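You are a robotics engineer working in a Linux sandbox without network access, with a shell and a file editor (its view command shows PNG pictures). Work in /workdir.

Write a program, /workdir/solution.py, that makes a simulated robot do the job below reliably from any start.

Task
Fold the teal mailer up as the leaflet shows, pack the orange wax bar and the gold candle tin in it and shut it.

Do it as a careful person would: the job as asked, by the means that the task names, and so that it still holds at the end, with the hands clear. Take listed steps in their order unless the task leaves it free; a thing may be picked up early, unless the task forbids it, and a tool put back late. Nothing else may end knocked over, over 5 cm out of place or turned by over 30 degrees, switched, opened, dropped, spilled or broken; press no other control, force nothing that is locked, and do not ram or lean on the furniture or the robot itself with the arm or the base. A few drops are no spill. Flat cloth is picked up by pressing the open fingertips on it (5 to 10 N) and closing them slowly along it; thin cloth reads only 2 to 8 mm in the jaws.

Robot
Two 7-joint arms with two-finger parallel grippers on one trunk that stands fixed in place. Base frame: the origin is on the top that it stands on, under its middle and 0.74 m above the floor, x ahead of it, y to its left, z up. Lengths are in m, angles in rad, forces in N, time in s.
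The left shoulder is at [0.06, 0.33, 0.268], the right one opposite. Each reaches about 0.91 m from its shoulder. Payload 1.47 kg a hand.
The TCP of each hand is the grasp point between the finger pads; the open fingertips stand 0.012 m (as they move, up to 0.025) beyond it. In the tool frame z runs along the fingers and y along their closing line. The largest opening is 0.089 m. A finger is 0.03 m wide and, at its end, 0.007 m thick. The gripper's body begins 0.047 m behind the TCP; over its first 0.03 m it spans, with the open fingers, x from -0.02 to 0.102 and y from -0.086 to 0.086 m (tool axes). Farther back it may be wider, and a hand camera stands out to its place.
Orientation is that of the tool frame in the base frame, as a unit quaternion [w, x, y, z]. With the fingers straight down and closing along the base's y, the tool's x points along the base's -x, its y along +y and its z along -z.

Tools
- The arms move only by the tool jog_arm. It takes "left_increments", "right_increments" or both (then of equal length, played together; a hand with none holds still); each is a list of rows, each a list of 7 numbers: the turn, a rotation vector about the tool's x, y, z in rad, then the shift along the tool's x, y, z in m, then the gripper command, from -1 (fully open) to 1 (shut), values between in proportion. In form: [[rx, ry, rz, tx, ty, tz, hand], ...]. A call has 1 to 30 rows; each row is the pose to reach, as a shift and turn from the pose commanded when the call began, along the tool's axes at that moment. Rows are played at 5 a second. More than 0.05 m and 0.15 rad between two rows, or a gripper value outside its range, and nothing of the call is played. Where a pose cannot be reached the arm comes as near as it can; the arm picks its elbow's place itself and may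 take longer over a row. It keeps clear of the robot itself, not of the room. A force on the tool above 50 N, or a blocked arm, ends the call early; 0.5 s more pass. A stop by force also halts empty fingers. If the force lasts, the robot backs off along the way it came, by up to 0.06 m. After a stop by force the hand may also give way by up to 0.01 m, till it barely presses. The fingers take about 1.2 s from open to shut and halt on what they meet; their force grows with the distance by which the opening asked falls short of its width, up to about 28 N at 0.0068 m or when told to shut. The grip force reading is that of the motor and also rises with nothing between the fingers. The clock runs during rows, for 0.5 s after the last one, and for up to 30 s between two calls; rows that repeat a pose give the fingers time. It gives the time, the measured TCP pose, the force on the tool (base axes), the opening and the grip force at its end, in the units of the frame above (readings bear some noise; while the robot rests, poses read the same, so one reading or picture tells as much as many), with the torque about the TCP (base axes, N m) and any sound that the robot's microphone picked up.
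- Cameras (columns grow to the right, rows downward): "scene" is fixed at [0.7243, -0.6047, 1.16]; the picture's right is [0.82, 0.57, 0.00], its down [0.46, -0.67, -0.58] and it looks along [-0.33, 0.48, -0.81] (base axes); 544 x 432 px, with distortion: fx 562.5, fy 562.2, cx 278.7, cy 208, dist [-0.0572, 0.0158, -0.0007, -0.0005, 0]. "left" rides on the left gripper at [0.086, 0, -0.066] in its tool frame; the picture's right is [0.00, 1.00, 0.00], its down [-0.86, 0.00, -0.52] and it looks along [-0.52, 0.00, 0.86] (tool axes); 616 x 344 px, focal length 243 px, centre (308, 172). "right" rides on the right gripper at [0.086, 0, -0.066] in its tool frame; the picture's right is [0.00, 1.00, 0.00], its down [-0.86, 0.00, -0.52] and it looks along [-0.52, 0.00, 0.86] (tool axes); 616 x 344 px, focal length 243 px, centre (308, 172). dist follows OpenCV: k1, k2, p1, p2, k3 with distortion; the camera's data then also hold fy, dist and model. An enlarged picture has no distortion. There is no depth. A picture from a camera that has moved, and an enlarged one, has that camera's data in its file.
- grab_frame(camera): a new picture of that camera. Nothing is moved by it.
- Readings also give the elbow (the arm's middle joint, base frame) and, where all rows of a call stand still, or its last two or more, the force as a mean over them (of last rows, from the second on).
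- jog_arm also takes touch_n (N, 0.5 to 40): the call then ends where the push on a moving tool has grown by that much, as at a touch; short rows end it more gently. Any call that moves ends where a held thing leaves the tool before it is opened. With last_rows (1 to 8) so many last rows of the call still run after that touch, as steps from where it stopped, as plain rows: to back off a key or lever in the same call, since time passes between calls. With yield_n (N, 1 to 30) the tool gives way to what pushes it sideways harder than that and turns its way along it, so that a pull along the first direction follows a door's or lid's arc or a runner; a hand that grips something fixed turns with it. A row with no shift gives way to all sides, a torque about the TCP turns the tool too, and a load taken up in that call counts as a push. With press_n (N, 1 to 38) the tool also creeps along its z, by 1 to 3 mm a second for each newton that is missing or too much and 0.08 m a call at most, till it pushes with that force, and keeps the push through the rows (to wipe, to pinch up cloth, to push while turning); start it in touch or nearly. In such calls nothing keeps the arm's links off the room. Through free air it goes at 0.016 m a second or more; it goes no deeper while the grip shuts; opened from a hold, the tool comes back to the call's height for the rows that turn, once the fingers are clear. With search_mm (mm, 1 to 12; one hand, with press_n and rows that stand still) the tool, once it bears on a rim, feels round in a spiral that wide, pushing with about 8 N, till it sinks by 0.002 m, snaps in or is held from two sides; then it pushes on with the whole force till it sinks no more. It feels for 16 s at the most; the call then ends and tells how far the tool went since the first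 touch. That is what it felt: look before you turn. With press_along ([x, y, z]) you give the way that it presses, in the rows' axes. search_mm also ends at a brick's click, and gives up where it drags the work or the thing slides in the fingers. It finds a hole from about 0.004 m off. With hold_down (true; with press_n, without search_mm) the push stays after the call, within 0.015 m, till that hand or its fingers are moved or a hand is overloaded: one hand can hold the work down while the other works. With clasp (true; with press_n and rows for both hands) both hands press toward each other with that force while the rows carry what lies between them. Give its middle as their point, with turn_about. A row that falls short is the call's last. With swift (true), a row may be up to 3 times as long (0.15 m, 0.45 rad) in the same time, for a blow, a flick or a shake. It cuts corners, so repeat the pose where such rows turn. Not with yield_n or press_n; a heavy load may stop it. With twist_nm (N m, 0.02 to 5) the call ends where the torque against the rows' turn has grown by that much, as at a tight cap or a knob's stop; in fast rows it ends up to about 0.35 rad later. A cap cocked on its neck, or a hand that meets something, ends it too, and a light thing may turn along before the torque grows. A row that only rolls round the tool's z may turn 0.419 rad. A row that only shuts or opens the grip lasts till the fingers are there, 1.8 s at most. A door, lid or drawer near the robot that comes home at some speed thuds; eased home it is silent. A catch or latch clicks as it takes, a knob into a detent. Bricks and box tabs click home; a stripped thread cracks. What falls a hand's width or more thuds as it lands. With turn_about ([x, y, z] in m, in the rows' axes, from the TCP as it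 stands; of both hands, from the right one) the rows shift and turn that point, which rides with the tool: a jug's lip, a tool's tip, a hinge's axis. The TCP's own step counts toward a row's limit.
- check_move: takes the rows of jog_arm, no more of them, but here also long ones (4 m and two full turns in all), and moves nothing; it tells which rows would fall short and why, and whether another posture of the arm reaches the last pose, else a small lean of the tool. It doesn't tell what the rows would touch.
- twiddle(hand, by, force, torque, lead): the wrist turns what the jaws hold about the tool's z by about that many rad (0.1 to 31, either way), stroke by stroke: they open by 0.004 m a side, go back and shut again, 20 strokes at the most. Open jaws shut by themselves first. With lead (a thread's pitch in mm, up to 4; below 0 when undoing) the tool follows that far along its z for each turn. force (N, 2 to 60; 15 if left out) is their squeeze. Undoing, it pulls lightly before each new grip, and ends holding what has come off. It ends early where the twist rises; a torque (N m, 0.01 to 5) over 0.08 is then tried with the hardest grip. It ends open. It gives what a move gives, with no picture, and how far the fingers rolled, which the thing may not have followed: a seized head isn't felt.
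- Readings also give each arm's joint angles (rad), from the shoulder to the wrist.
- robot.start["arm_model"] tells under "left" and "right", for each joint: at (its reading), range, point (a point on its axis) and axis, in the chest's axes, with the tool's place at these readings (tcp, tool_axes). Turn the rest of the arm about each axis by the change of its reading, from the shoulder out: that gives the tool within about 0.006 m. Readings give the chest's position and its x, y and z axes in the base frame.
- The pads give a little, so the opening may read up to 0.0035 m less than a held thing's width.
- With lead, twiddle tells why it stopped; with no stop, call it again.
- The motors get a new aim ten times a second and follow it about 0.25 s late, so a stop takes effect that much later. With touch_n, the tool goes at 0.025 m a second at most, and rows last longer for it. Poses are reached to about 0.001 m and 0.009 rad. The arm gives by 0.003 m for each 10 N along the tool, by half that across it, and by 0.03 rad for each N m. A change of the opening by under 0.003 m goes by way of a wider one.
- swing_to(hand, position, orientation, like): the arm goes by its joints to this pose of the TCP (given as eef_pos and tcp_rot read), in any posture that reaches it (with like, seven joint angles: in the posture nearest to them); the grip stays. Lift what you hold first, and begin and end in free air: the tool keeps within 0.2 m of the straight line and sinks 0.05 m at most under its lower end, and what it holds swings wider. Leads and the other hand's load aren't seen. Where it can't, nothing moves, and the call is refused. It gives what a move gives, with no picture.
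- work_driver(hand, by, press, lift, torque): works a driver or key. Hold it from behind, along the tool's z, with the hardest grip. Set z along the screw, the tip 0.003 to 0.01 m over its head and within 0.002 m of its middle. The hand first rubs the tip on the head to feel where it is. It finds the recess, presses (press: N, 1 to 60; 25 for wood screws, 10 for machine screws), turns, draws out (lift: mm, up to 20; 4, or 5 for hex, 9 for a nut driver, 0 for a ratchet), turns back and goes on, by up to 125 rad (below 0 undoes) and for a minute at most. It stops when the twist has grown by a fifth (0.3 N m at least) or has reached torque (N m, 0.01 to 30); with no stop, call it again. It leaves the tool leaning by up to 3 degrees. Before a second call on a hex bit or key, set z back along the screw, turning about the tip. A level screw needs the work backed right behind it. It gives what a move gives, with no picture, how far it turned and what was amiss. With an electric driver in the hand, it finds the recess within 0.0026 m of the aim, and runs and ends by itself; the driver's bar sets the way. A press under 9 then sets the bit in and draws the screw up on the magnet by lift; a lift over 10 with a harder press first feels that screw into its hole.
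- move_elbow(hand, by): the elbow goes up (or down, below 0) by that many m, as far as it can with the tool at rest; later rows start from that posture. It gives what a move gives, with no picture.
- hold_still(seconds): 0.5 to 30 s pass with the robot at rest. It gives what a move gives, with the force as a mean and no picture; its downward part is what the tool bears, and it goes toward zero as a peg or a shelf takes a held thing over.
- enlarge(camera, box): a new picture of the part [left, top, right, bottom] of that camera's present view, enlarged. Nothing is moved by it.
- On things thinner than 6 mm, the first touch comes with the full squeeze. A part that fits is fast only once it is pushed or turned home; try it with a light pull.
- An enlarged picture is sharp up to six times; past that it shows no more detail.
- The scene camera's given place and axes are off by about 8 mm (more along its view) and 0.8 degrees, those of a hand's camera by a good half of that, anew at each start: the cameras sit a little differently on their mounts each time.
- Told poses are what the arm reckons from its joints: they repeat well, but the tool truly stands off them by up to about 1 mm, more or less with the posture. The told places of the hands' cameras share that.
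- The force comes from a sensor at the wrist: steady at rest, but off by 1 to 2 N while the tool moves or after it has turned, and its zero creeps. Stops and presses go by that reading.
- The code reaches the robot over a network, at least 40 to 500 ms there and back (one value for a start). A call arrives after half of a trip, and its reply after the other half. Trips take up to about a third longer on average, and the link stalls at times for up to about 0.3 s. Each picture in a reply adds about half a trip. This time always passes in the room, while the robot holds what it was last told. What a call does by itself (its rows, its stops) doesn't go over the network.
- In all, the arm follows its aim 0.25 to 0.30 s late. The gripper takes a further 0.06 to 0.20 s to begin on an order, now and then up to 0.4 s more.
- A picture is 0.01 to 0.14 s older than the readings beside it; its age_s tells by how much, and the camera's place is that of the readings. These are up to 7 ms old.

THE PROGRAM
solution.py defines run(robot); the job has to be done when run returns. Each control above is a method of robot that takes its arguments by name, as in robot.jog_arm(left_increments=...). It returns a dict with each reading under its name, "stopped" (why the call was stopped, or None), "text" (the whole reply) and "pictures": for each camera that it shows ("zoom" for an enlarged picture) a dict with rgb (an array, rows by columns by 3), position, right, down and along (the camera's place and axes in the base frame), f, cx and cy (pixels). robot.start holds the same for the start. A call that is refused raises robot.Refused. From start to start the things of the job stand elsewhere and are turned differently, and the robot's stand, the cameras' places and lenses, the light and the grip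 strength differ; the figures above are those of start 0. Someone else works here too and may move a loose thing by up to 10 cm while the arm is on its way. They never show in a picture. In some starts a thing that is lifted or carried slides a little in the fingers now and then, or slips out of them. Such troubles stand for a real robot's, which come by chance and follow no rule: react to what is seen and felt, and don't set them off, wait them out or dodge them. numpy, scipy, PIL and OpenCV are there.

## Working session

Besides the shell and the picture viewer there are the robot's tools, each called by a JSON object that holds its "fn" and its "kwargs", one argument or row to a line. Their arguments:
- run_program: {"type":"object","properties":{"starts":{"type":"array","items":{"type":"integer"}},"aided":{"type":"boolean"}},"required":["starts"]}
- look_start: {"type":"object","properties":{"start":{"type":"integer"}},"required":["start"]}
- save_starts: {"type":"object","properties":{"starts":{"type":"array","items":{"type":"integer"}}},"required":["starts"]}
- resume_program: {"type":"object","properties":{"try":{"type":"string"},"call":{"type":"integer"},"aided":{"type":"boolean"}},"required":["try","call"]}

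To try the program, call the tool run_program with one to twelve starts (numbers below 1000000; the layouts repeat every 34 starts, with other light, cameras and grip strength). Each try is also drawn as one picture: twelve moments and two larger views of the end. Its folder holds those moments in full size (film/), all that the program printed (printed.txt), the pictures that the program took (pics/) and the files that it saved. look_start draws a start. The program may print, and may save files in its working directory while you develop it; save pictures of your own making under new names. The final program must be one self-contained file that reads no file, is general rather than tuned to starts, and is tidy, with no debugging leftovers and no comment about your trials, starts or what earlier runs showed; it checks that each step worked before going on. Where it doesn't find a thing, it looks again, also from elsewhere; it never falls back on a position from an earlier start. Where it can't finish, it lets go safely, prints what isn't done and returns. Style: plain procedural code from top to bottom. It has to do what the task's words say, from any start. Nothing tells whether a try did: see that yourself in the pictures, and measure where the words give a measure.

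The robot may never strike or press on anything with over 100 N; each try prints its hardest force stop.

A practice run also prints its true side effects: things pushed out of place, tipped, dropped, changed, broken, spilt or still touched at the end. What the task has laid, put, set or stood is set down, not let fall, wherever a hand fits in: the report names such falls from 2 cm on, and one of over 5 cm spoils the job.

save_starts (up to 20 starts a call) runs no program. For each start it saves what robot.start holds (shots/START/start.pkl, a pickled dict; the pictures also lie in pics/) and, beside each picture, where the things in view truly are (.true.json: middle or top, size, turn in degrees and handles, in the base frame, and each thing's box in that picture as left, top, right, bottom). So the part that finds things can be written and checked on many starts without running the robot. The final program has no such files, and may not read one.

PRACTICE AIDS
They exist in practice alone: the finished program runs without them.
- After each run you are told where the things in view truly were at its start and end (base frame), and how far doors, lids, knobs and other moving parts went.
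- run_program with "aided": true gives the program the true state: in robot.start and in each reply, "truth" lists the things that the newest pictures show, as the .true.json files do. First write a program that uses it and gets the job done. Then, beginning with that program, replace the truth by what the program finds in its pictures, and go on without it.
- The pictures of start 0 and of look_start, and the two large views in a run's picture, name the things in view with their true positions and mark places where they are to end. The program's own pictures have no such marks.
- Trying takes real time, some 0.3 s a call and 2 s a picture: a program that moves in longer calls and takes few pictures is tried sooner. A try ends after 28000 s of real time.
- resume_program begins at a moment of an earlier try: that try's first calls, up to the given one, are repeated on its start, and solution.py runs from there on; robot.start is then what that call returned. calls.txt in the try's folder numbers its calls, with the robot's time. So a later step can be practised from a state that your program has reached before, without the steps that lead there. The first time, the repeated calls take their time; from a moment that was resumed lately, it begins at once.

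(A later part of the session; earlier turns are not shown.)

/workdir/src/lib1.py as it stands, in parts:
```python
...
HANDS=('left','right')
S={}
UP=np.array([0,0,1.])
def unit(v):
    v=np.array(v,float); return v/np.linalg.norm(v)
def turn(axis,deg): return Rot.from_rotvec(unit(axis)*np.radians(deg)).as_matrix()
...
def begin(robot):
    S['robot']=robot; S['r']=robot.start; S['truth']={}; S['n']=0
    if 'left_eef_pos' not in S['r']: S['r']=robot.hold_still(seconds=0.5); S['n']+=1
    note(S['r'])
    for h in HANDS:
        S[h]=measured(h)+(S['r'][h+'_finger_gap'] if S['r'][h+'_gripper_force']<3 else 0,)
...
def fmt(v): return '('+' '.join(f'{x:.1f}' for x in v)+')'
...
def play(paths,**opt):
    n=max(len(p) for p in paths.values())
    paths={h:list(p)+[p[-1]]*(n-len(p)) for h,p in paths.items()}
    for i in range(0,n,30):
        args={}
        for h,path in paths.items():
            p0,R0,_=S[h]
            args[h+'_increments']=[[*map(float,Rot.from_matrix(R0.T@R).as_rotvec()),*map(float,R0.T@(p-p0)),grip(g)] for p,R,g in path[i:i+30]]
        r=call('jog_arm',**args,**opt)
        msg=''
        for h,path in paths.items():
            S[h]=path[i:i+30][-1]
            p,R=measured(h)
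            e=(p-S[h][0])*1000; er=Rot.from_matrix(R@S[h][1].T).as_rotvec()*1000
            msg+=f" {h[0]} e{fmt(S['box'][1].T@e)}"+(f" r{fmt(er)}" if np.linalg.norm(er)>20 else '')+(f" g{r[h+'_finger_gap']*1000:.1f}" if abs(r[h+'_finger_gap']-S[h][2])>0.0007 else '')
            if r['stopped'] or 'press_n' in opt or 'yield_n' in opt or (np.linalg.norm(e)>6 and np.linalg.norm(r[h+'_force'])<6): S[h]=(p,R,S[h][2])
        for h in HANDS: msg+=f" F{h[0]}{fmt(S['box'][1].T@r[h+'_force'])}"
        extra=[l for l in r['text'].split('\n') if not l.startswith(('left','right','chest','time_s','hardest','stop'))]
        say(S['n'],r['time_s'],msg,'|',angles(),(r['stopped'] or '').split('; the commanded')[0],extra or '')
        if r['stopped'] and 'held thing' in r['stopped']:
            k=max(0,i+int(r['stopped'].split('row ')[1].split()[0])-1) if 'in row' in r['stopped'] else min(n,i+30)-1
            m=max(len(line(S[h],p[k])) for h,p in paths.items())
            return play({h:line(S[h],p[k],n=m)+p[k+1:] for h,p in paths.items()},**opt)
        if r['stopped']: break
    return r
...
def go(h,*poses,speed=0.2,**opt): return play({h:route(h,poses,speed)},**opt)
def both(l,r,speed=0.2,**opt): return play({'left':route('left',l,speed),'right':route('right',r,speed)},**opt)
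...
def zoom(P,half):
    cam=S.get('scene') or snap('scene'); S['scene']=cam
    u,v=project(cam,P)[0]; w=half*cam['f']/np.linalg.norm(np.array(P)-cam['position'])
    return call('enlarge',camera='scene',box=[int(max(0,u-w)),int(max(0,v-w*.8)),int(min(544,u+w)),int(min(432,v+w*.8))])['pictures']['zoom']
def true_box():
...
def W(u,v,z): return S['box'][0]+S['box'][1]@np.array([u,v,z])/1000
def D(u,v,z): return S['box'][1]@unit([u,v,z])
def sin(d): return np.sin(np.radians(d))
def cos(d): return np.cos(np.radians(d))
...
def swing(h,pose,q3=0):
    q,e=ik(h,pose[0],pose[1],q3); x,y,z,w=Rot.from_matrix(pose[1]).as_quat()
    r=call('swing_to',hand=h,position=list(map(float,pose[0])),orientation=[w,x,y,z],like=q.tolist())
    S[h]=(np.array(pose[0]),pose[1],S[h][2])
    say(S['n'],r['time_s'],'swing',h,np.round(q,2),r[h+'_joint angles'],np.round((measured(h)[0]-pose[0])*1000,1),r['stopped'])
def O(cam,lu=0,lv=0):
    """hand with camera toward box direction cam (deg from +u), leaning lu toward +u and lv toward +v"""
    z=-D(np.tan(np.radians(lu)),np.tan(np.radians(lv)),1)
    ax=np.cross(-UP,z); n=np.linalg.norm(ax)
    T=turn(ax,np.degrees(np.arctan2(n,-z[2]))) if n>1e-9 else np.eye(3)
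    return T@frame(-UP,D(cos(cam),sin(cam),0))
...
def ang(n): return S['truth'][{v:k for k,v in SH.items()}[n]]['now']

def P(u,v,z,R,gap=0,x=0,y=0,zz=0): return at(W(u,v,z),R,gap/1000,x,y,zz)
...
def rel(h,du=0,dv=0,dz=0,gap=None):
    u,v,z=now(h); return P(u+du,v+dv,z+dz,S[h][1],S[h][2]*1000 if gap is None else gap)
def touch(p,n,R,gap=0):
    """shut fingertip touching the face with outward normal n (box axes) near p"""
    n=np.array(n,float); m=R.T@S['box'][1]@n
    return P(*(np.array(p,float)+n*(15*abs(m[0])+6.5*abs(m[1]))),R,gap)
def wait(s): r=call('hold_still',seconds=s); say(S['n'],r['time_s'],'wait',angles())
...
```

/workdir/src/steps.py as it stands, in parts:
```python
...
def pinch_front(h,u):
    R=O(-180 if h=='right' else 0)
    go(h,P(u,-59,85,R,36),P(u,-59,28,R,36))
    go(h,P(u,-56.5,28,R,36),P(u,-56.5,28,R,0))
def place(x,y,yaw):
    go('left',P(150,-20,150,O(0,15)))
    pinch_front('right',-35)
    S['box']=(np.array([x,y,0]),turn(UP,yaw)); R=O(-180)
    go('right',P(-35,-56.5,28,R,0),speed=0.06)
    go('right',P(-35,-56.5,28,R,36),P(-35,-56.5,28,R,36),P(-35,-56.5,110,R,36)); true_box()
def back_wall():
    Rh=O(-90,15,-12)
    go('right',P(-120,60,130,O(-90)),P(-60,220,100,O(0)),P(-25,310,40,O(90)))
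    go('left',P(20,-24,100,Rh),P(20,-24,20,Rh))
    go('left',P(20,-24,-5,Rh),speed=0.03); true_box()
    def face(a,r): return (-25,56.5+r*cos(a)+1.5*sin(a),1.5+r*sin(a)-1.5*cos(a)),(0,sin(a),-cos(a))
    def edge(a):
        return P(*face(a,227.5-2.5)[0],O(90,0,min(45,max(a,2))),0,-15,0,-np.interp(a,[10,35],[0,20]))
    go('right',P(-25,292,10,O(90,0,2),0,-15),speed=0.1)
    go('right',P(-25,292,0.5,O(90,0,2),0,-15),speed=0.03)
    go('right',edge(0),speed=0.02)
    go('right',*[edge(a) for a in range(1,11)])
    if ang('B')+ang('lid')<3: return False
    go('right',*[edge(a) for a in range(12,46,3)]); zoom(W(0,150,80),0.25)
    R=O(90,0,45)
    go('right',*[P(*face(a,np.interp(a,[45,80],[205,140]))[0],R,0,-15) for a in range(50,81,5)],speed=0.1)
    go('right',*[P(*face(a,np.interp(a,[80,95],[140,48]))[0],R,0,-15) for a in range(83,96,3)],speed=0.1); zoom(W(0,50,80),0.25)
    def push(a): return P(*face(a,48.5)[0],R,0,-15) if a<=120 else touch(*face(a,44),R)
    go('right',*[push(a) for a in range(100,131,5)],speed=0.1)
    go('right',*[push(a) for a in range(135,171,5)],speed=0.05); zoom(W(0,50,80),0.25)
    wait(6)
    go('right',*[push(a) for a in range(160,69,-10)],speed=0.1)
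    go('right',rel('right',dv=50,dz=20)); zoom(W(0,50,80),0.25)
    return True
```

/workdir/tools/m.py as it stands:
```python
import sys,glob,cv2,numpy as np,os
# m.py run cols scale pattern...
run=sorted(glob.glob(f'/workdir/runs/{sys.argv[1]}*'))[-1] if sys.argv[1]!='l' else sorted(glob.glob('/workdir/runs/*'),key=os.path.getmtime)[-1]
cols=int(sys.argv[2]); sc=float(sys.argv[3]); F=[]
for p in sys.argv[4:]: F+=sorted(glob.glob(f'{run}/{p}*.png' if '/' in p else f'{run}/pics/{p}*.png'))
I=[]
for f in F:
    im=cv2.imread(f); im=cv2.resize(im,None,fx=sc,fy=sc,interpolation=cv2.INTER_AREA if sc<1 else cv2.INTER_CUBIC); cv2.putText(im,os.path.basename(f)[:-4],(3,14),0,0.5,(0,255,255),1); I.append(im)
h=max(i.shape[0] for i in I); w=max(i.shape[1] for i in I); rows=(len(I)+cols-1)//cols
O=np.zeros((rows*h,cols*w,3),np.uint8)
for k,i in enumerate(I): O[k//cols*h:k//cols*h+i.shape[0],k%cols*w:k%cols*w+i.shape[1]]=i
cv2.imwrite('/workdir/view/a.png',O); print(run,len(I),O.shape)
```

{"fn": "run_program", "kwargs": {
  "starts": [5],
  "aided": true
}}

```text
start 5: the program ran to its end; ended at 79 s after 32 calls; force stops 0; side effects: post box is still touched; post box front is still touched; picture: runs/023_start5/film.png
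truly, at the start (base frame, m): teal mailer middle [0.247, -0.039, 0.002], turned 86.0 degrees; orange wax bar middle [0.118, 0.197, 0.009], turned -126.0 degrees; teal mailer inside top [0.243, -0.039, 0.003], turned 86.0 degrees; gold candle tin middle [0.239, 0.288, 0.01], turned 115.0 degrees; teal mailer front wall middle [0.335, -0.045, 0.002], turned to 0.0 degrees (shut 90.0, open 0.0); teal mailer left front ear middle [0.326, -0.165, 0.002], turned to -0.0 degrees (shut 90.0, open 0.0); teal mailer right front ear middle [0.342, 0.075, 0.002], turned to -0.0 degrees (shut 90.0, open 0.0); teal mailer left outer wall middle [0.239, -0.169, 0.002], turned to 0.0 degrees (shut 90.0, open 0.0); teal mailer left wall top middle [0.236, -0.204, 0.002], turned to 0.0 degrees (shut 90.0, open 0.0); teal mailer right outer wall middle [0.256, 0.09, 0.002], turned to -0.0 degrees (shut 90.0, open 0.0); teal mailer left inner wall middle [0.234, -0.238, 0.002], turned to 0.0 degrees (shut 90.0, open 0.0); teal mailer right wall top middle [0.258, 0.125, 0.002], turned to 0.0 degrees (shut 90.0, open 0.0); teal mailer back wall middle [0.159, -0.034, 0.002], turned to -0.0 degrees (shut 90.0, open 0.0); teal mailer right inner wall middle [0.26, 0.159, 0.002], turned to 0.0 degrees (shut 90.0, open 0.0); teal mailer left back ear middle [0.153, -0.153, 0.002], turned to 0.0 degrees (shut 90.0, open 0.0); teal mailer right back ear middle [0.169, 0.086, 0.002], turned to 0.0 degrees (shut 90.0, open 0.0)
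truly, at the end (base frame, m): teal mailer middle [0.356, -0.13, 0.011], turned 90.0 degrees; orange wax bar middle [0.118, 0.197, 0.009], turned -126.0 degrees; teal mailer front wall middle [0.417, -0.13, 0.031], turned to 91.8 degrees (shut 90.0, open 0.0); teal mailer tuck flap middle [0.104, -0.13, 0.063], turned to 0.0 degrees (shut 90.0, open 0.0); teal mailer right front ear middle [0.422, -0.011, 0.028], turned to -13.3 degrees (shut 90.0, open 0.0); teal mailer right outer wall middle [0.356, 0.0, 0.011], turned to 0.1 degrees (shut 90.0, open 0.0); teal mailer back wall middle [0.27, -0.13, 0.029], turned to -0.2 degrees (shut 90.0, open 0.0); teal mailer lid middle [0.185, -0.13, 0.046], turned to -0.0 degrees (shut 90.0, open 0.0); teal mailer right wall top middle [0.356, 0.035, 0.011], turned to 0.0 degrees (shut 90.0, open 0.0); teal mailer left front ear middle [0.422, -0.25, 0.029], turned to -13.3 degrees (shut 90.0, open 0.0); teal mailer left outer wall middle [0.356, -0.26, 0.011], turned to 0.1 degrees (shut 90.0, open 0.0); teal mailer left lid wing middle [0.184, -0.24, 0.046], turned to 0.1 degrees (shut 90.0, open 0.0); teal mailer right inner wall middle [0.357, 0.069, 0.011], turned to 0.0 degrees (shut 90.0, open 0.0); teal mailer left back ear middle [0.271, -0.25, 0.029], turned to 0.2 degrees (shut 90.0, open 0.0); teal mailer right lid wing middle [0.185, -0.019, 0.046], turned to 0.1 degrees (shut 90.0, open 0.0); teal mailer left wall top middle [0.356, -0.295, 0.011], turned to 0.0 degrees (shut 90.0, open 0.0)
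truly, parts that move: teal mailer front wall turns from 90 (shut) to 0 (open) degrees: 0 at the start, 0 to 147.5 on the way, 91.8 at the end; teal mailer left front ear turns from 90 (shut) to 0 (open) degrees: -0 at the start, -29.3 to -0 on the way, -13.3 at the end; teal mailer right front ear turns from 90 (shut) to 0 (open) degrees: -0 at the start, -29.3 to -0 on the way, -13.3 at the end; teal mailer left outer wall turns from 90 (shut) to 0 (open) degrees: 0 at the start, 0 to 0.1 on the way, 0.1 at the end; teal mailer left wall top turns from 90 (shut) to 0 (open) degrees: 0 at the start, 0 to 0 on the way, 0 at the end; teal mailer right outer wall turns from 90 (shut) to 0 (open) degrees: -0 at the start, -0 to 0.4 on the way, 0.1 at the end; teal mailer left inner wall turns from 90 (shut) to 0 (open) degrees: 0 at the start, 0 to 0 on the way, 0 at the end; teal mailer right wall top turns from 90 (shut) to 0 (open) degrees: 0 at the start, 0 to 0 on the way, 0 at the end
```

```bash
cd /workdir && tools/s 200
```

```text
/workdir/runs/023_start5
01:28:10
1 3.6 swing left [ 0.37 -0.32  0.    2.45 -0.    1.01  0.3 ] [0.347, -0.321, 0.016, 2.452, 0.007, 1.014, 0.291] [-0.1 -0.2 -0.3] None
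2 7.5 swing right [ 0.08 -0.23  0.    2.37  0.    1.    0.14] [0.068, -0.23, 0.005, 2.367, 0.007, 1.004, 0.138] [ 0.1 -0.3  0.3] None
3 10.9  l e(0.0 0.4 -0.6) Fl(-0.4 0.7 -0.7) Fr(3.6 -1.5 -0.5) |  M247,-39,2 86  
4 12.0  l e(0.0 0.7 -0.4) Fl(0.1 0.4 -0.4) Fr(3.8 -1.4 -0.5) |  M247,-39,2 86  
5 13.3  l e(0.0 -0.3 1.5) Fl(1.4 1.5 5.8) Fr(3.8 -1.4 -0.7) |  M247,-39,2 86  
6 18.1  l e(0.5 -0.7 1.6) Fl(0.9 2.4 5.2) Fr(4.2 -1.2 -0.8) |  M335,-92,2 85  
7 19.0  l e(0.5 -0.1 -0.2) Fl(-0.1 0.6 -0.7) Fr(4.1 -1.4 -1.0) |  M335,-92,2 85  
drag ratio 0.5206573582553156
8 20.2  l e(0.3 0.1 0.3) Fl(0.1 0.3 -0.3) Fr(4.2 -1.2 -0.9) |  M335,-92,2 85  
9 21.5  l e(-0.0 0.1 2.0) Fl(0.7 1.1 2.9) Fr(4.3 -1.0 -0.9) |  M336,-92,2 85  
10 23.0  l e(-0.0 0.2 1.7) Fl(0.6 2.6 4.5) Fr(4.1 -1.1 -0.7) |  M355,-101,2 85  
11 23.9  l e(1.0 0.6 -0.9) Fl(-0.4 0.6 -0.7) Fr(4.1 -1.0 -0.8) |  M355,-101,2 85  
drag ratio 0.6019495201930056
12 26.1  l e(0.4 -0.1 0.4) r e(0.6 -0.6 1.3) Fl(0.3 0.4 -1.0) Fr(2.1 -0.9 -0.3) |  M355,-101,2 85  
13 27.8  l e(-1.1 -0.6 11.5) Fl(7.0 5.5 20.5) Fr(1.5 -1.0 -0.8) |  M356,-102,2 85  
14 29.4  r e(-0.1 0.2 0.5) Fl(5.3 5.3 20.2) Fr(1.8 -0.9 -0.5) |  M356,-102,2 85  
15 35.6  r e(0.1 -1.9 1.5) Fl(5.3 5.2 20.4) Fr(1.3 -3.8 0.2) | F=128 M356,-102,2 85  
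16 37.9  r e(-0.0 -7.6 10.9) Fl(5.1 5.2 20.2) Fr(-1.6 -7.0 23.1) | F=144 lfe=-17 rfe=-17 M356,-102,2 85  
17 44.5 wait F=148 lfe=-29 rfe=-29 M356,-102,2 85
18 47.2  r e(-0.1 -0.4 0.2) Fl(4.8 5.0 20.0) Fr(1.9 -0.5 -0.7) | F=87 lfe=-13 rfe=-13 M356,-102,2 85  
19 48.6  l e(0.8 0.7 -0.1) r e(0.0 0.5 -0.0) Fl(-0.1 0.9 -0.9) Fr(1.8 -0.4 -1.0) | F=87 lfe=-13 rfe=-13 M356,-101,2 85  
20 50.3  l e(0.6 0.4 0.5) Fl(-0.0 0.5 -1.3) Fr(1.7 -0.6 -0.8) | F=87 lfe=-13 rfe=-13 M356,-101,2 85  
21 54.2  r e(0.5 0.2 0.3) Fl(0.1 0.7 -1.0) Fr(3.0 -0.4 -0.4) | F=87 lfe=-13 rfe=-13 M356,-101,2 85  
22 55.9  r e(-0.2 -0.5 0.5) g2.9 Fl(0.0 0.8 -0.9) Fr(2.6 -0.7 -0.4) | F=90 lfe=-13 rfe=-13 M356,-101,2 85  
23 57.0  r e(-0.1 -0.1 0.4) g2.9 Fl(-0.2 0.7 -0.7) Fr(3.1 -1.2 -0.3) | F=90 lfe=-13 rfe=-13 M355,-130,2 90  
24 59.3  r e(0.7 0.1 0.2) Fl(0.1 0.8 -0.8) Fr(3.1 -0.9 -0.5) | F=87 lfe=-13 rfe=-13 M355,-130,2 90  
25 66.0  r e(0.3 0.2 0.3) Fl(-0.4 0.5 -1.2) Fr(2.0 -0.5 -0.3) | F=87 lfe=-13? rfe=-13 M355,-130,2 90  
26 68.5  r e(0.1 -0.1 -0.1) Fl(-0.3 0.6 -0.7) Fr(0.3 0.0 0.1) | F=87 lfe=-13? rfe=-13 M355,-130,2 90  
27 72.2  l e(0.0 0.4 0.1) Fl(-0.4 0.9 -1.0) Fr(0.0 -0.1 0.3) | F=87 lfe=-13 rfe=-13 M355,-130,2 90  
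28 74.0  l e(0.1 -7.7 12.5) r(7.5 -25.6 6.5) Fl(5.9 -2.7 19.0) Fr(0.2 -0.1 0.1) | F=92 lfe=-13 rfe=-13 M356,-130,11 90 t12  
29 75.4  r e(-0.2 -0.2 0.4) Fl(4.7 -2.8 17.4) Fr(0.3 -0.1 -0.3) | F=92 lfe=-13 rfe=-13 M356,-130,11 90 t12  
30 76.5  r e(0.1 -0.2 6.6) Fl(5.0 -2.6 17.5) Fr(0.2 0.1 0.1) | F=92 lfe=-13 rfe=-13 M356,-130,11 90 t12  
31 77.6  r e(0.1 10.4 7.2) Fl(4.8 -2.6 17.4) Fr(0.1 0.0 0.1) | F=92 lfe=-13 rfe=-13 M356,-130,11 90 t12  
32 78.5  r e(0.1 10.4 -29.5) r(3.8 140.5 2.3) Fl(4.6 -2.7 17.5) Fr(0.1 0.0 0.1) | F=92 lfe=-13 rfe=-13 M356,-130,11 90 t12  
```

```bash
cd /workdir && python - <<'EOF'
s=open('src/steps.py').read()
i=s.index('def back_wall')
b=s[i:].replace("O(-90,15,-12)","O(-90,0,-5)").replace("(-25,","(15,").replace("P(20,-24,-5,Rh)","P(20,-24,-4,Rh)")
b=b.replace("    go('right',P(-120,60,130,O(-90)),P(-60,220,100,O(0)),P(15,310,40,O(90)))","    go('right',P(15,310,40,O(90)))")
open('src/steps.py','w').write(s[:i]+b)
s=open('src/lib1.py').read()
s=s.replace("""for h in HANDS: msg+=f" F{h[0]}{fmt(S['box'][1].T@r[h+'_force'])}\"""","""for h in HANDS: msg+=f" F{h[0]}{fmt(S['box'][1].T@r[h+'_force'])}\"
        if S.get('joints'): msg+=' '+fmt(r[S['joints']+'_joint angles'])""")
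open('src/lib1.py','w').write(s)
EOF
tail -3 runs/023_start5/log.jsonl | python -c "
import sys,json
for l in sys.stdin: d=json.loads(l)['r']; print(d['right_joint angles'],[k for k in d if k not in ('truth','text')][-4:], d['text'][-300:])"
cat > src/e14.py <<'EOF'
def run(robot):
    begin(robot); true_box(); S['joints']='right'
    back_wall()
EOF
tools/b e14
```

```text
[2.442, -1.529, -1.461, 3.163, -1.485, 1.552, -0.681] ['right hand out of reach, approached as far as the arm can', "right joints allow a turn about the tool's z of", 'chest position', 'chest axes'] nd out of reach, approached as far as the arm can: row 2 (row 2: the arm would meet the robot's body; short by 0.007 m and 0.0 rad)
right joints allow a turn about the tool's z of: [0.0, -2.269]
chest position: [0.0, -0.0, 0.268]
chest axes: [[1.0, 0.0, 0.0003], [0.0, 1.0, 0.0], [-0.0003, 0.0, 1.0]]
[2.442, -1.529, -1.461, 3.163, -1.485, 1.552, -0.681] ['right hand out of reach, approached as far as the arm can', "right joints allow a turn about the tool's z of", 'chest position', 'chest axes'] nd out of reach, approached as far as the arm can: row 2 (row 2: the arm would meet the robot's body; short by 0.006 m and 0.0 rad)
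right joints allow a turn about the tool's z of: [0.0, -2.269]
chest position: [0.0, -0.0, 0.268]
chest axes: [[1.0, 0.0, 0.0003], [0.0, 1.0, 0.0], [-0.0003, 0.0, 1.0]]
[2.442, -1.529, -1.461, 3.163, -1.485, 1.552, -0.681] ['right hand out of reach, approached as far as the arm can', "right joints allow a turn about the tool's z of", 'chest position', 'chest axes'] nd out of reach, approached as far as the arm can: row 1 (row 1: the arm would meet the robot's body; short by 0.011 m and 0.0 rad)
right joints allow a turn about the tool's z of: [0.0, -2.269]
chest position: [0.0, -0.0, 0.268]
chest axes: [[1.0, 0.0, 0.0003], [0.0, 1.0, 0.0], [-0.0003, 0.0, 1.0]]
```

{"fn": "resume_program", "kwargs": {
  "try": "023_start5",
  "call": 26,
  "aided": true
}}

```text
start 5: the program ran to its end; ended at 104 s after 20 calls; force stops 0; side effects: post box is still touched; picture: runs/024_start5/film.png
truly, at the start (base frame, m): teal mailer middle [0.247, -0.039, 0.002], turned 86.0 degrees; orange wax bar middle [0.118, 0.197, 0.009], turned -126.0 degrees; teal mailer inside top [0.243, -0.039, 0.003], turned 86.0 degrees; gold candle tin middle [0.239, 0.288, 0.01], turned 115.0 degrees; teal mailer front wall middle [0.335, -0.045, 0.002], turned to 0.0 degrees (shut 90.0, open 0.0); teal mailer left front ear middle [0.326, -0.165, 0.002], turned to -0.0 degrees (shut 90.0, open 0.0); teal mailer right front ear middle [0.342, 0.075, 0.002], turned to -0.0 degrees (shut 90.0, open 0.0); teal mailer left outer wall middle [0.239, -0.169, 0.002], turned to 0.0 degrees (shut 90.0, open 0.0); teal mailer left wall top middle [0.236, -0.204, 0.002], turned to 0.0 degrees (shut 90.0, open 0.0); teal mailer right outer wall middle [0.256, 0.09,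 0.002], turned to -0.0 degrees (shut 90.0, open 0.0); teal mailer left inner wall middle [0.234, -0.238, 0.002], turned to 0.0 degrees (shut 90.0, open 0.0); teal mailer right wall top middle [0.258, 0.125, 0.002], turned to 0.0 degrees (shut 90.0, open 0.0); teal mailer back wall middle [0.159, -0.034, 0.002], turned to -0.0 degrees (shut 90.0, open 0.0); teal mailer right inner wall middle [0.26, 0.159, 0.002], turned to 0.0 degrees (shut 90.0, open 0.0); teal mailer left back ear middle [0.153, -0.153, 0.002], turned to 0.0 degrees (shut 90.0, open 0.0); teal mailer right back ear middle [0.169, 0.086, 0.002], turned to 0.0 degrees (shut 90.0, open 0.0)
truly, at the end (base frame, m): teal mailer middle [0.364, -0.132, 0.002], turned 90.0 degrees; teal mailer inside top [0.36, -0.132, 0.003], turned 90.0 degrees; gold candle tin middle [0.239, 0.288, 0.01], turned 115.0 degrees; teal mailer front wall middle [0.423, -0.132, 0.033], turned to 85.8 degrees (shut 90.0, open 0.0); teal mailer lid middle [0.19, -0.13, 0.002], turned to 0.2 degrees (shut 90.0, open 0.0); teal mailer back wall middle [0.276, -0.131, 0.002], turned to -0.1 degrees (shut 90.0, open 0.0); teal mailer right front ear middle [0.43, -0.013, 0.031], turned to -13.2 degrees (shut 90.0, open 0.0); teal mailer right outer wall middle [0.365, -0.002, 0.002], turned to 0.1 degrees (shut 90.0, open 0.0); teal mailer right lid wing middle [0.19, -0.02, 0.002], turned to 0.1 degrees (shut 90.0, open 0.0); teal mailer tuck flap middle [0.107, -0.13, 0.002], turned to 0.5 degrees (shut 90.0, open 0.0); teal mailer left lid wing middle [0.188, -0.241, 0.002], turned to 0.0 degrees (shut 90.0, open 0.0); teal mailer left front ear middle [0.428, -0.252, 0.031], turned to -13.2 degrees (shut 90.0, open 0.0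); teal mailer right back ear middle [0.278, -0.011, 0.002], turned to 0.0 degrees (shut 90.0, open 0.0); teal mailer right wall top middle [0.365, 0.033, 0.002], turned to -0.0 degrees (shut 90.0, open 0.0); teal mailer left outer wall middle [0.363, -0.262, 0.002], turned to 0.1 degrees (shut 90.0, open 0.0); teal mailer left back ear middle [0.276, -0.251, 0.002], turned to 0.2 degrees (shut 90.0, open 0.0)
truly, parts that move: teal mailer front wall turns from 90 (shut) to 0 (open) degrees: 0 at the start, 0 to 147.5 on the way, 85.8 at the end; teal mailer left front ear turns from 90 (shut) to 0 (open) degrees: -0 at the start, -29.3 to -0 on the way, -13.2 at the end; teal mailer right front ear turns from 90 (shut) to 0 (open) degrees: -0 at the start, -29.3 to -0 on the way, -13.2 at the end; teal mailer left outer wall turns from 90 (shut) to 0 (open) degrees: 0 at the start, 0 to 0.1 on the way, 0.1 at the end; teal mailer left wall top turns from 90 (shut) to 0 (open) degrees: 0 at the start, 0 to 0 on the way, -0 at the end; teal mailer right outer wall turns from 90 (shut) to 0 (open) degrees: -0 at the start, -0 to 0.4 on the way, 0.1 at the end; teal mailer left inner wall turns from 90 (shut) to 0 (open) degrees: 0 at the start, 0 to 0 on the way, 0 at the end; teal mailer right wall top turns from 90 (shut) to 0 (open) degrees: 0 at the start, 0 to 0 on the way, -0 at the end
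```

```bash
cd /workdir && tools/s 220
```

```text
/workdir/runs/024_start5
01:32:27
1 69.5  r e(0.8 0.4 -0.5) Fl(-0.1 0.5 -0.9) Fr(0.1 0.6 0.2) (2.6 -1.4 -1.3 3.0 -1.3 1.4 -0.7) | F=87 rfe=-13 M355,-130,2 90  
2 73.2  l e(-0.7 0.4 0.0) Fl(0.1 0.8 -0.9) Fr(0.1 0.0 0.0) (2.6 -1.4 -1.3 3.0 -1.3 1.4 -0.7) | F=87 lfe=-13 rfe=-13 M355,-130,2 90  
3 74.9  l e(-1.5 -0.0 8.0) Fl(3.3 4.3 12.5) Fr(0.3 0.1 -0.1) (2.6 -1.4 -1.3 3.0 -1.3 1.4 -0.7) | F=87 lfe=-13 rfe=-13 M355,-130,2 90  
4 76.0  r e(-0.1 0.5 -0.0) Fl(3.4 3.7 11.9) Fr(-0.3 0.4 0.1) (2.7 -1.3 -1.4 3.0 -1.4 1.4 -0.6) | F=87 lfe=-13 rfe=-13 M355,-130,2 90  
5 77.1  r e(0.5 0.0 0.5) Fl(3.2 4.0 12.5) Fr(-0.8 -0.2 1.1) (2.7 -1.3 -1.5 3.0 -1.5 1.3 -0.6) | F=87 lfe=-13 rfe=-13 M355,-130,2 90  
6 78.4  r e(0.1 2.3 1.0) Fl(1.9 1.4 11.7) Fr(-0.0 5.3 3.7) (2.6 -1.3 -1.5 3.0 -1.5 1.3 -0.6) | F=86 lfe=-13 rfe=-13 M357,-131,2 90  
7 81.1  r e(0.3 0.9 -0.1) Fl(1.4 0.2 11.1) Fr(-1.0 2.6 -0.5) (2.7 -1.3 -1.2 3.0 -1.3 1.5 -0.5) | F=86 B=5 lfe=-13 rfe=-13 lid=6 M358,-131,2 90  
8 84.3  r e(0.1 0.4 0.5) Fl(1.7 0.3 10.9) Fr(0.3 -0.4 -0.3) (2.7 -0.8 -0.7 2.9 -1.0 1.7 -0.5) | F=86 lfe=-13 rfe=-13 M364,-132,2 90  
11 87.0  r e(-0.0 0.5 0.0) Fl(2.5 0.7 12.0) Fr(-0.2 -0.4 -0.5) (2.3 -1.1 -0.9 3.0 -1.4 1.7 -0.9) | F=86 lfe=-13 rfe=-13 M364,-132,2 90  
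12 88.7  r e(0.4 -0.5 0.4) Fl(2.3 0.7 11.8) Fr(-0.2 0.1 -0.2) (2.4 -0.9 -1.4 3.0 -1.9 1.5 -0.7) | F=86 lfe=-13 rfe=-13 M364,-132,2 90  
14 91.0  r e(0.9 -0.1 0.1) Fl(2.2 0.6 11.8) Fr(-0.1 -0.3 -0.9) (2.4 -0.9 -1.5 2.9 -2.0 1.4 -0.8) | F=86 lfe=-13 rfe=-13 M364,-132,2 90  
15 93.4  r e(0.6 0.1 0.3) Fl(1.8 0.6 11.5) Fr(0.1 -0.6 -0.2) (2.4 -0.9 -1.6 2.9 -2.1 1.4 -0.7) | F=86 lfe=-13 rfe=-13 M364,-132,2 90  
17 100.3 wait F=86 lfe=-13 rfe=-13 M364,-132,2 90
18 103.0  r e(-0.0 -0.2 0.5) Fl(1.6 0.4 11.7) Fr(-0.3 -0.4 -0.5) (2.5 -0.9 -1.4 3.0 -1.8 1.5 -0.6) | F=86 lfe=-13 rfe=-13 M364,-132,2 90  
19 104.1  r e(0.4 -0.2 0.2) Fl(1.9 0.6 11.3) Fr(0.3 -0.3 -0.7) (2.7 -0.9 -1.2 3.0 -1.6 1.6 -0.5) | F=86 lfe=-13 rfe=-13 M364,-132,2 90  
```

```bash
cd /workdir && python - <<'EOF'
s=open('src/steps.py').read()
i=s.index('def place')
s=s[:i]+'''def press(h,depth=13):
    p,R,g=S[h]; home=unit([0.06-p[0],(0.33 if h=='left' else -0.33)-p[1],0])
    go(h,(p+(0.4*home-UP)*depth/1000,R,g),speed=0.03)
def about(pose,point,axis,deg):
    T=turn(axis,deg); return (point+T@(pose[0]-point),T@pose[1],pose[2])
def carry(h,x,y,yaw):
    c,B=S['box']; N=turn(UP,yaw); S['box']=(np.array([x,y,0]),N); p,R,g=S[h]
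    go(h,(S['box'][0]+N@B.T@(p-c),N@B.T@R,g),speed=0.06)
def back_wall(x,y):
    go('right',P(-150,-20,130,O(-90)))
    pinch_front('left',35); carry('left',x,y,90); true_box()
    def tilt(pose,t): return about(pose,W(0,-58,0),D(1,0,0),t)
    def face(a,r): return (15,56.5+r*cos(a)+1.5*sin(a),1.5+r*sin(a)-1.5*cos(a)),(0,sin(a),-cos(a))
    R=O(90,0,45); held=S['left']
    go('right',P(-60,180,130,O(0)),P(15,300,150,R))
    go('left',*[tilt(held,t) for t in range(3,40,3)])
    go('right',P(*face(45,205)[0],R,0,-15))
    go('left',tilt(held,33)); zoom(W(0,100,80),0.3)
    Rh=O(-90,0,-5)
    go('left',*[tilt(P(35,-56.5,z,O(0),36),33) for z in (28,28,100)],P(25,-60,130,O(-45)),P(15,-30,100,Rh),P(15,-30,35,Rh))
    go('left',P(15,-27,15,Rh),P(15,-24,4,Rh),speed=0.04); press('left'); true_box()
    go('right',*[P(*face(a,np.interp(a,[45,80],[205,140]))[0],R,0,-15) for a in range(50,81,5)],speed=0.1)
    if ang('B')<20: return False
    go('right',*[P(*face(a,np.interp(a,[80,95],[140,48]))[0],R,0,-15) for a in range(83,96,3)],speed=0.1); zoom(W(0,50,80),0.25)
    def push(a): return P(*face(a,48.5)[0],R,0,-15) if a<=120 else touch(*face(a,44),R)
    go('right',*[push(a) for a in range(100,131,5)],speed=0.1)
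    go('right',*[push(a) for a in range(135,171,5)],speed=0.05); zoom(W(0,50,80),0.25)
    wait(6)
    go('right',*[push(a) for a in range(160,99,-10)],speed=0.1)
    go('right',rel('right',dv=100,dz=30)); zoom(W(0,50,80),0.25)
    return True
'''
open('src/steps.py','w').write(s)
s=open('src/lib1.py').read()
s=s.replace("(np.linalg.norm(e)>6 and np.linalg.norm(r[h+'_force'])<6): S[h]=(p,R,S[h][2])","any(k.startswith(h+' hand out of') for k in r): S[h]=(p,R,S[h][2])")
s=s.replace("extra=[l for l in r['text'].split('\\n') if not l","extra=[l.split(': ',1)[-1] for l in r['text'].split('\\n') if 'out of reach' in l or not l")
open('src/lib1.py','w').write(s)
EOF
cat > src/e14.py <<'EOF'
def run(robot):
    begin(robot); true_box(); S['joints']='right'
    back_wall(0.355,-0.13)
EOF
tools/b e14
```

```text
(no output)
```

{"fn": "resume_program", "kwargs": {
  "try": "023_start5",
  "call": 19,
  "aided": true
}}

```text
start 5: the program ran to its end; ended at 80 s after 14 calls; force stops 0; side effects: post box is still touched; picture: runs/025_start5/film.png
truly, at the start (base frame, m): teal mailer middle [0.247, -0.039, 0.002], turned 86.0 degrees; orange wax bar middle [0.118, 0.197, 0.009], turned -126.0 degrees; teal mailer inside top [0.243, -0.039, 0.003], turned 86.0 degrees; gold candle tin middle [0.239, 0.288, 0.01], turned 115.0 degrees; teal mailer front wall middle [0.335, -0.045, 0.002], turned to 0.0 degrees (shut 90.0, open 0.0); teal mailer left front ear middle [0.326, -0.165, 0.002], turned to -0.0 degrees (shut 90.0, open 0.0); teal mailer right front ear middle [0.342, 0.075, 0.002], turned to -0.0 degrees (shut 90.0, open 0.0); teal mailer left outer wall middle [0.239, -0.169, 0.002], turned to 0.0 degrees (shut 90.0, open 0.0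); teal mailer left wall top middle [0.236, -0.204, 0.002], turned to 0.0 degrees (shut 90.0, open 0.0); teal mailer right outer wall middle [0.256, 0.09, 0.002], turned to -0.0 degrees (shut 90.0, open 0.0); teal mailer left inner wall middle [0.234, -0.238, 0.002], turned to 0.0 degrees (shut 90.0, open 0.0); teal mailer right wall top middle [0.258, 0.125, 0.002], turned to 0.0 degrees (shut 90.0, open 0.0); teal mailer back wall middle [0.159, -0.034, 0.002], turned to -0.0 degrees (shut 90.0, open 0.0); teal mailer right inner wall middle [0.26, 0.159, 0.002], turned to 0.0 degrees (shut 90.0, open 0.0); teal mailer left back ear middle [0.153, -0.153, 0.002], turned to 0.0 degrees (shut 90.0, open 0.0); teal mailer right back ear middle [0.169, 0.086, 0.002], turned to 0.0 degrees (shut 90.0, open 0.0)
truly, at the end (base frame, m): teal mailer middle [0.357, -0.13, 0.002], turned 90.0 degrees; teal mailer inside top [0.353, -0.13, 0.003], turned 90.0 degrees; teal mailer front wall middle [0.424, -0.13, 0.031], turned to 69.2 degrees (shut 90.0, open 0.0); teal mailer right front ear middle [0.429, -0.01, 0.028], turned to -13.3 degrees (shut 90.0, open 0.0); teal mailer back wall middle [0.269, -0.13, 0.002], turned to -0.0 degrees (shut 90.0, open 0.0); teal mailer right outer wall middle [0.357, 0.0, 0.002], turned to 0.1 degrees (shut 90.0, open 0.0); teal mailer left front ear middle [0.43, -0.249, 0.028], turned to -13.3 degrees (shut 90.0, open 0.0); teal mailer left outer wall middle [0.357, -0.26, 0.002], turned to 0.2 degrees (shut 90.0, open 0.0); teal mailer right wall top middle [0.357, 0.035, 0.002], turned to 0.0 degrees (shut 90.0, open 0.0); teal mailer right back ear middle [0.27, -0.01, 0.002], turned to 0.1 degrees (shut 90.0, open 0.0); teal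 mailer lid middle [0.182, -0.13, 0.002], turned to 0.1 degrees (shut 90.0, open 0.0); teal mailer left back ear middle [0.27, -0.25, 0.002], turned to 0.1 degrees (shut 90.0, open 0.0); teal mailer left wall top middle [0.357, -0.295, 0.002], turned to 0.0 degrees (shut 90.0, open 0.0); teal mailer right lid wing middle [0.182, -0.02, 0.002], turned to 0.1 degrees (shut 90.0, open 0.0); teal mailer right inner wall middle [0.357, 0.069, 0.002], turned to 0.0 degrees (shut 90.0, open 0.0); teal mailer left lid wing middle [0.182, -0.24, 0.002], turned to 0.1 degrees (shut 90.0, open 0.0)
truly, parts that move: teal mailer front wall turns from 90 (shut) to 0 (open) degrees: 0 at the start, 0 to 147.5 on the way, 69.2 at the end; teal mailer left front ear turns from 90 (shut) to 0 (open) degrees: -0 at the start, -29.3 to -0 on the way, -13.3 at the end; teal mailer right front ear turns from 90 (shut) to 0 (open) degrees: -0 at the start, -29.3 to -0 on the way, -13.3 at the end; teal mailer left outer wall turns from 90 (shut) to 0 (open) degrees: 0 at the start, 0 to 0.3 on the way, 0.2 at the end; teal mailer left wall top turns from 90 (shut) to 0 (open) degrees: 0 at the start, 0 to 0 on the way, 0 at the end; teal mailer right outer wall turns from 90 (shut) to 0 (open) degrees: -0 at the start, -0 to 0.4 on the way, 0.1 at the end; teal mailer left inner wall turns from 90 (shut) to 0 (open) degrees: 0 at the start, 0 to 0 on the way, 0 at the end; teal mailer right wall top turns from 90 (shut) to 0 (open) degrees: 0 at the start, 0 to 0 on the way, 0 at the end
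```

```bash
cd /workdir && tools/s 260; python tools/m.py l 2 1.3 '*zoom'
```

```text
/workdir/runs/025_start5
01:36:29
1 51.5  r e(0.6 -1.5 -0.1) Fl(-0.1 0.6 -1.2) Fr(4.2 -1.5 -1.2) (0.1 -0.4 0.1 2.7 0.1 0.9 0.3) | F=87 lfe=-13 rfe=-13 M356,-101,2 85  
2 53.2  l e(-0.2 -0.5 0.6) Fl(-0.3 0.2 -0.3) Fr(4.0 -1.2 -0.6) (0.1 -0.4 0.1 2.7 0.1 0.9 0.3) | F=87 lfe=-13 rfe=-13 M356,-101,2 85  
3 55.1  l e(-0.3 -0.4 0.2) g2.9 Fl(-0.1 0.8 -1.0) Fr(4.0 -1.0 -0.7) (0.1 -0.4 0.1 2.7 0.1 0.9 0.3) | F=90 lfe=-13 rfe=-13 M356,-101,2 85  
4 56.2  l e(-0.6 -0.6 0.2) g2.9 Fl(-0.2 -0.0 -0.6) Fr(3.5 -1.4 -0.6) (0.1 -0.4 0.1 2.7 0.1 0.9 0.3) | F=90 lfe=-13 rfe=-13 M355,-130,2 90  
5 62.3  r e(1.2 -1.4 1.4) Fl(-0.2 0.7 -0.8) Fr(-0.1 -0.4 -0.3) (1.4 -0.7 0.8 2.8 -0.2 1.3 -1.0) | F=90 lfe=-13 rfe=-13 M355,-130,2 90  
6 65.6  l e(0.1 -0.5 0.8) g2.9 Fl(-0.1 0.8 -0.6) Fr(-0.1 -0.7 -0.5) (1.4 -0.7 0.8 2.8 -0.2 1.3 -1.0) | F=51 lfe=-13 rfe=-13 M357,-129,3 90  
7 67.7  r e(0.9 -0.8 0.7) Fl(-0.4 0.5 -0.3) Fr(0.0 -0.7 -0.1) (1.4 -0.8 0.7 3.0 -0.3 1.1 -1.1) | F=51 lfe=-13 rfe=-13 M357,-129,2 90  
8 68.8  l e(-0.2 -0.5 0.3) g2.9 Fl(-0.3 0.6 -0.7) Fr(0.4 -0.7 0.2) (1.4 -0.8 0.7 3.0 -0.3 1.1 -1.1) | F=57 lfe=-13 rfe=-13 M356,-130,3 90  
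11 74.3  l e(-0.8 -0.3 -0.1) Fl(-0.3 0.4 -0.7) Fr(0.2 -0.7 -0.5) (1.4 -0.8 0.7 3.0 -0.3 1.1 -1.1) | F=69 lfe=-13 rfe=-13 M357,-130,2 90  
12 76.0  l e(-0.4 -0.6 0.3) Fl(0.8 0.7 0.2) Fr(0.2 -0.9 -0.5) (1.4 -0.8 0.7 3.0 -0.3 1.1 -1.1) | F=69 lfe=-13 rfe=-13 M357,-130,2 90  
13 77.3  l e(-4.6 -3.2 12.5) Fl(2.4 2.6 17.7) Fr(0.0 -0.9 -0.5) (1.4 -0.8 0.7 3.0 -0.3 1.1 -1.1) | F=69 lfe=-13 rfe=-13 M357,-130,2 90  
14 79.6  r e(-0.2 -0.4 0.8) Fl(2.1 2.3 17.8) Fr(0.1 -0.2 -0.3) (0.9 -0.8 0.4 3.1 -0.8 0.7 -1.3) | F=69 lfe=-13 rfe=-13 M357,-130,2 90  
/workdir/runs/025_start5 1 (566, 1414, 3)
```

View /workdir/view/a.png

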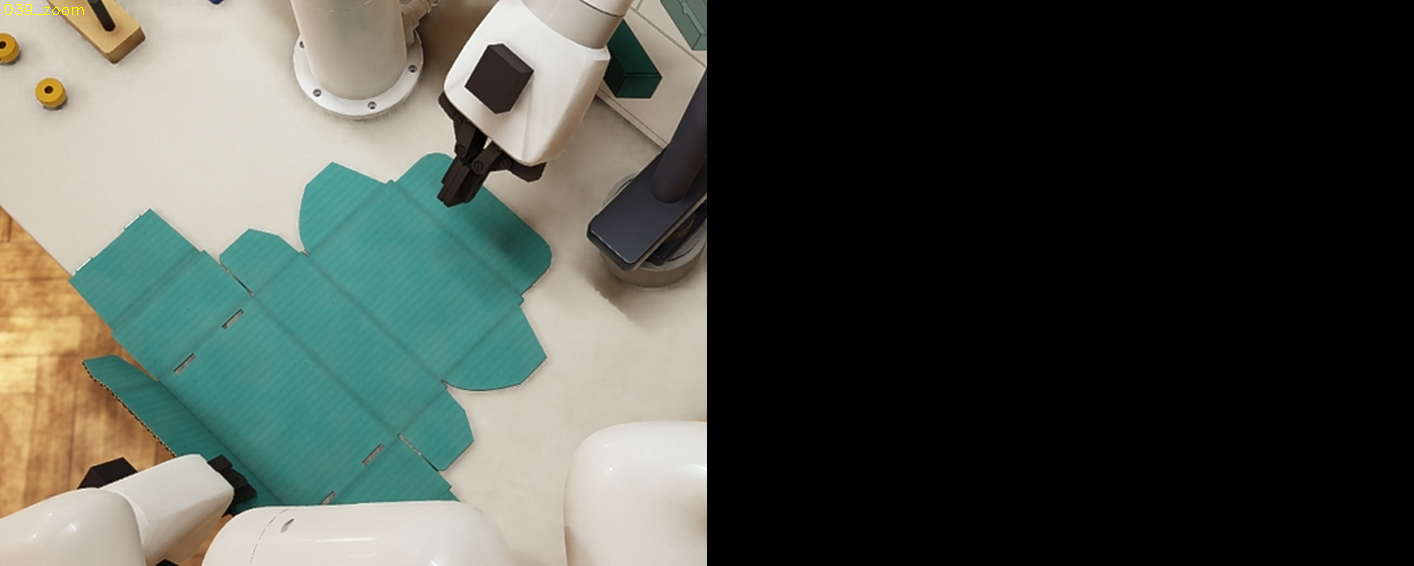

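```bash
cd /workdir && python - <<'EOF'
s=open('src/steps.py').read()
i=s.index('def back_wall'); j=s.index("    Rh=O(-90,0,-5)")
s=s[:i]+'''def back_wall(edge,y):
    go('right',P(-150,-20,130,O(-90)))
    pinch_front('left',35); carry('left',edge-0.018,y,90)
    def tilt(pose,t,v=-58): return about(pose,W(0,v,0),D(1,0,0),t)
    def face(a,r): return (15,56.5+r*cos(a)+1.5*sin(a),1.5+r*sin(a)-1.5*cos(a)),(0,sin(a),-cos(a))
    R=O(90,0,45)
    def held(): return P(35,-56.5,28,O(0),0)
    def under(): return tilt(P(*face(45,205)[0],R,0,-15),-32)
    go('right',P(-60,180,130,O(0)),P(15,300,150,R))
    go('left',*[tilt(held(),t,-18) for t in range(3,40,3)])
    go('right',tilt(under(),32,-18))
    go('left',tilt(held(),32,-18))
    S['box'][0][0]=edge-0.062
    both([tilt(held(),32)],[tilt(under(),32)],speed=0.05); zoom(W(0,100,80),0.3)
'''+s[j:]
open('src/steps.py','w').write(s.replace("def press(h,depth=13)","def press(h,depth=16)"))
EOF
cat > src/e14.py <<'EOF'
def run(robot):
    begin(robot); true_box(); S['joints']='right'
    back_wall(0.40,-0.13)
    go('left',rel('left',dz=100)); true_box()
    pinch_front('left',35); held=S['left']
    def tilt(pose,t): return about(pose,W(0,-56.5,1.5),D(1,0,0),t)
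    go('left',tilt(held,10),tilt(held,20)); wait(2)
    go('left',tilt(held,10),tilt(held,0),tilt(held,-10),tilt(held,-20)); wait(5)
    go('left',tilt(held,0),P(35,-56.5,28,O(0),36),P(35,-56.5,28,O(0),36),P(35,-56.5,100,O(0),36))
EOF
tools/b e14
```

```text
(no output)
```

{"fn": "resume_program", "kwargs": {
  "try": "023_start5",
  "call": 19,
  "aided": true
}}

```text
start 5: the program ran to its end; ended at 120 s after 32 calls; force stops 1, the hardest at 50 N; side effects: none; picture: runs/026_start5/film.png
truly, at the start (base frame, m): teal mailer middle [0.247, -0.039, 0.002], turned 86.0 degrees; orange wax bar middle [0.118, 0.197, 0.009], turned -126.0 degrees; teal mailer inside top [0.243, -0.039, 0.003], turned 86.0 degrees; gold candle tin middle [0.239, 0.288, 0.01], turned 115.0 degrees; teal mailer front wall middle [0.335, -0.045, 0.002], turned to 0.0 degrees (shut 90.0, open 0.0); teal mailer left front ear middle [0.326, -0.165, 0.002], turned to -0.0 degrees (shut 90.0, open 0.0); teal mailer right front ear middle [0.342, 0.075, 0.002], turned to -0.0 degrees (shut 90.0, open 0.0); teal mailer left outer wall middle [0.239, -0.169, 0.002], turned to 0.0 degrees (shut 90.0, open 0.0); teal mailer left wall top middle [0.236, -0.204, 0.002], turned to 0.0 degrees (shut 90.0, open 0.0); teal mailer right outer wall middle [0.256, 0.09, 0.002], turned to -0.0 degrees (shut 90.0, open 0.0); teal mailer left inner wall middle [0.234, -0.238, 0.002], turned to 0.0 degrees (shut 90.0, open 0.0); teal mailer right wall top middle [0.258, 0.125, 0.002], turned to 0.0 degrees (shut 90.0, open 0.0); teal mailer back wall middle [0.159, -0.034, 0.002], turned to -0.0 degrees (shut 90.0, open 0.0); teal mailer right inner wall middle [0.26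, 0.159, 0.002], turned to 0.0 degrees (shut 90.0, open 0.0); teal mailer left back ear middle [0.153, -0.153, 0.002], turned to 0.0 degrees (shut 90.0, open 0.0); teal mailer right back ear middle [0.169, 0.086, 0.002], turned to 0.0 degrees (shut 90.0, open 0.0)
truly, at the end (base frame, m): teal mailer middle [0.414, -0.131, 0.002], turned 89.0 degrees; orange wax bar middle [0.118, 0.197, 0.009], turned -126.0 degrees; teal mailer inside top [0.41, -0.131, 0.003], turned 89.0 degrees; gold candle tin middle [0.239, 0.288, 0.01], turned 115.0 degrees; teal mailer tuck flap middle [0.207, -0.129, 0.134], turned to -1.1 degrees (shut 90.0, open 0.0); teal mailer lid middle [0.27, -0.13, 0.081], turned to -3.9 degrees (shut 90.0, open 0.0); teal mailer front wall middle [0.473, -0.132, 0.033], turned to 86.5 degrees (shut 90.0, open 0.0); teal mailer right front ear middle [0.479, -0.013, 0.031], turned to -13.2 degrees (shut 90.0, open 0.0); teal mailer right lid wing middle [0.271, -0.02, 0.081], turned to 0.1 degrees (shut 90.0, open 0.0); teal mailer left lid wing middle [0.269, -0.24, 0.081], turned to 0.1 degrees (shut 90.0, open 0.0); teal mailer back wall middle [0.335, -0.131, 0.024], turned to 44.0 degrees (shut 90.0, open 0.0); teal mailer right outer wall middle [0.415, -0.001, 0.002], turned to 0.1 degrees (shut 90.0, open 0.0); teal mailer left front ear middle [0.477, -0.251, 0.031], turned to -13.2 degrees (shut 90.0, open 0.0); teal mailer right back ear middle [0.337, -0.011, 0.023], turned to 0.2 degrees (shut 90.0, open 0.0); teal mailer right wall top middle [0.416, 0.034, 0.002], turned to 0.0 degrees (shut 90.0, open 0.0); teal mailer left outer wall middle [0.413, -0.261, 0.002], turned to 0.3 degrees (shut 90.0, open 0.0)
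truly, parts that move: teal mailer front wall turns from 90 (shut) to 0 (open) degrees: 0 at the start, 0 to 109.7 on the way, 86.5 at the end; teal mailer left front ear turns from 90 (shut) to 0 (open) degrees: -0 at the start, -13.3 to -0 on the way, -13.2 at the end; teal mailer right front ear turns from 90 (shut) to 0 (open) degrees: -0 at the start, -13.3 to -0 on the way, -13.2 at the end; teal mailer left outer wall turns from 90 (shut) to 0 (open) degrees: 0 at the start, 0 to 0.7 on the way, 0.3 at the end; teal mailer left wall top turns from 90 (shut) to 0 (open) degrees: 0 at the start, 0 to 0 on the way, 0 at the end; teal mailer right outer wall turns from 90 (shut) to 0 (open) degrees: -0 at the start, -0 to 1.7 on the way, 0.1 at the end; teal mailer left inner wall turns from 90 (shut) to 0 (open) degrees: 0 at the start, 0 to 0 on the way, 0 at the end; teal mailer right wall top turns from 90 (shut) to 0 (open) degrees: 0 at the start, 0 to 0 on the way, 0 at the end
```

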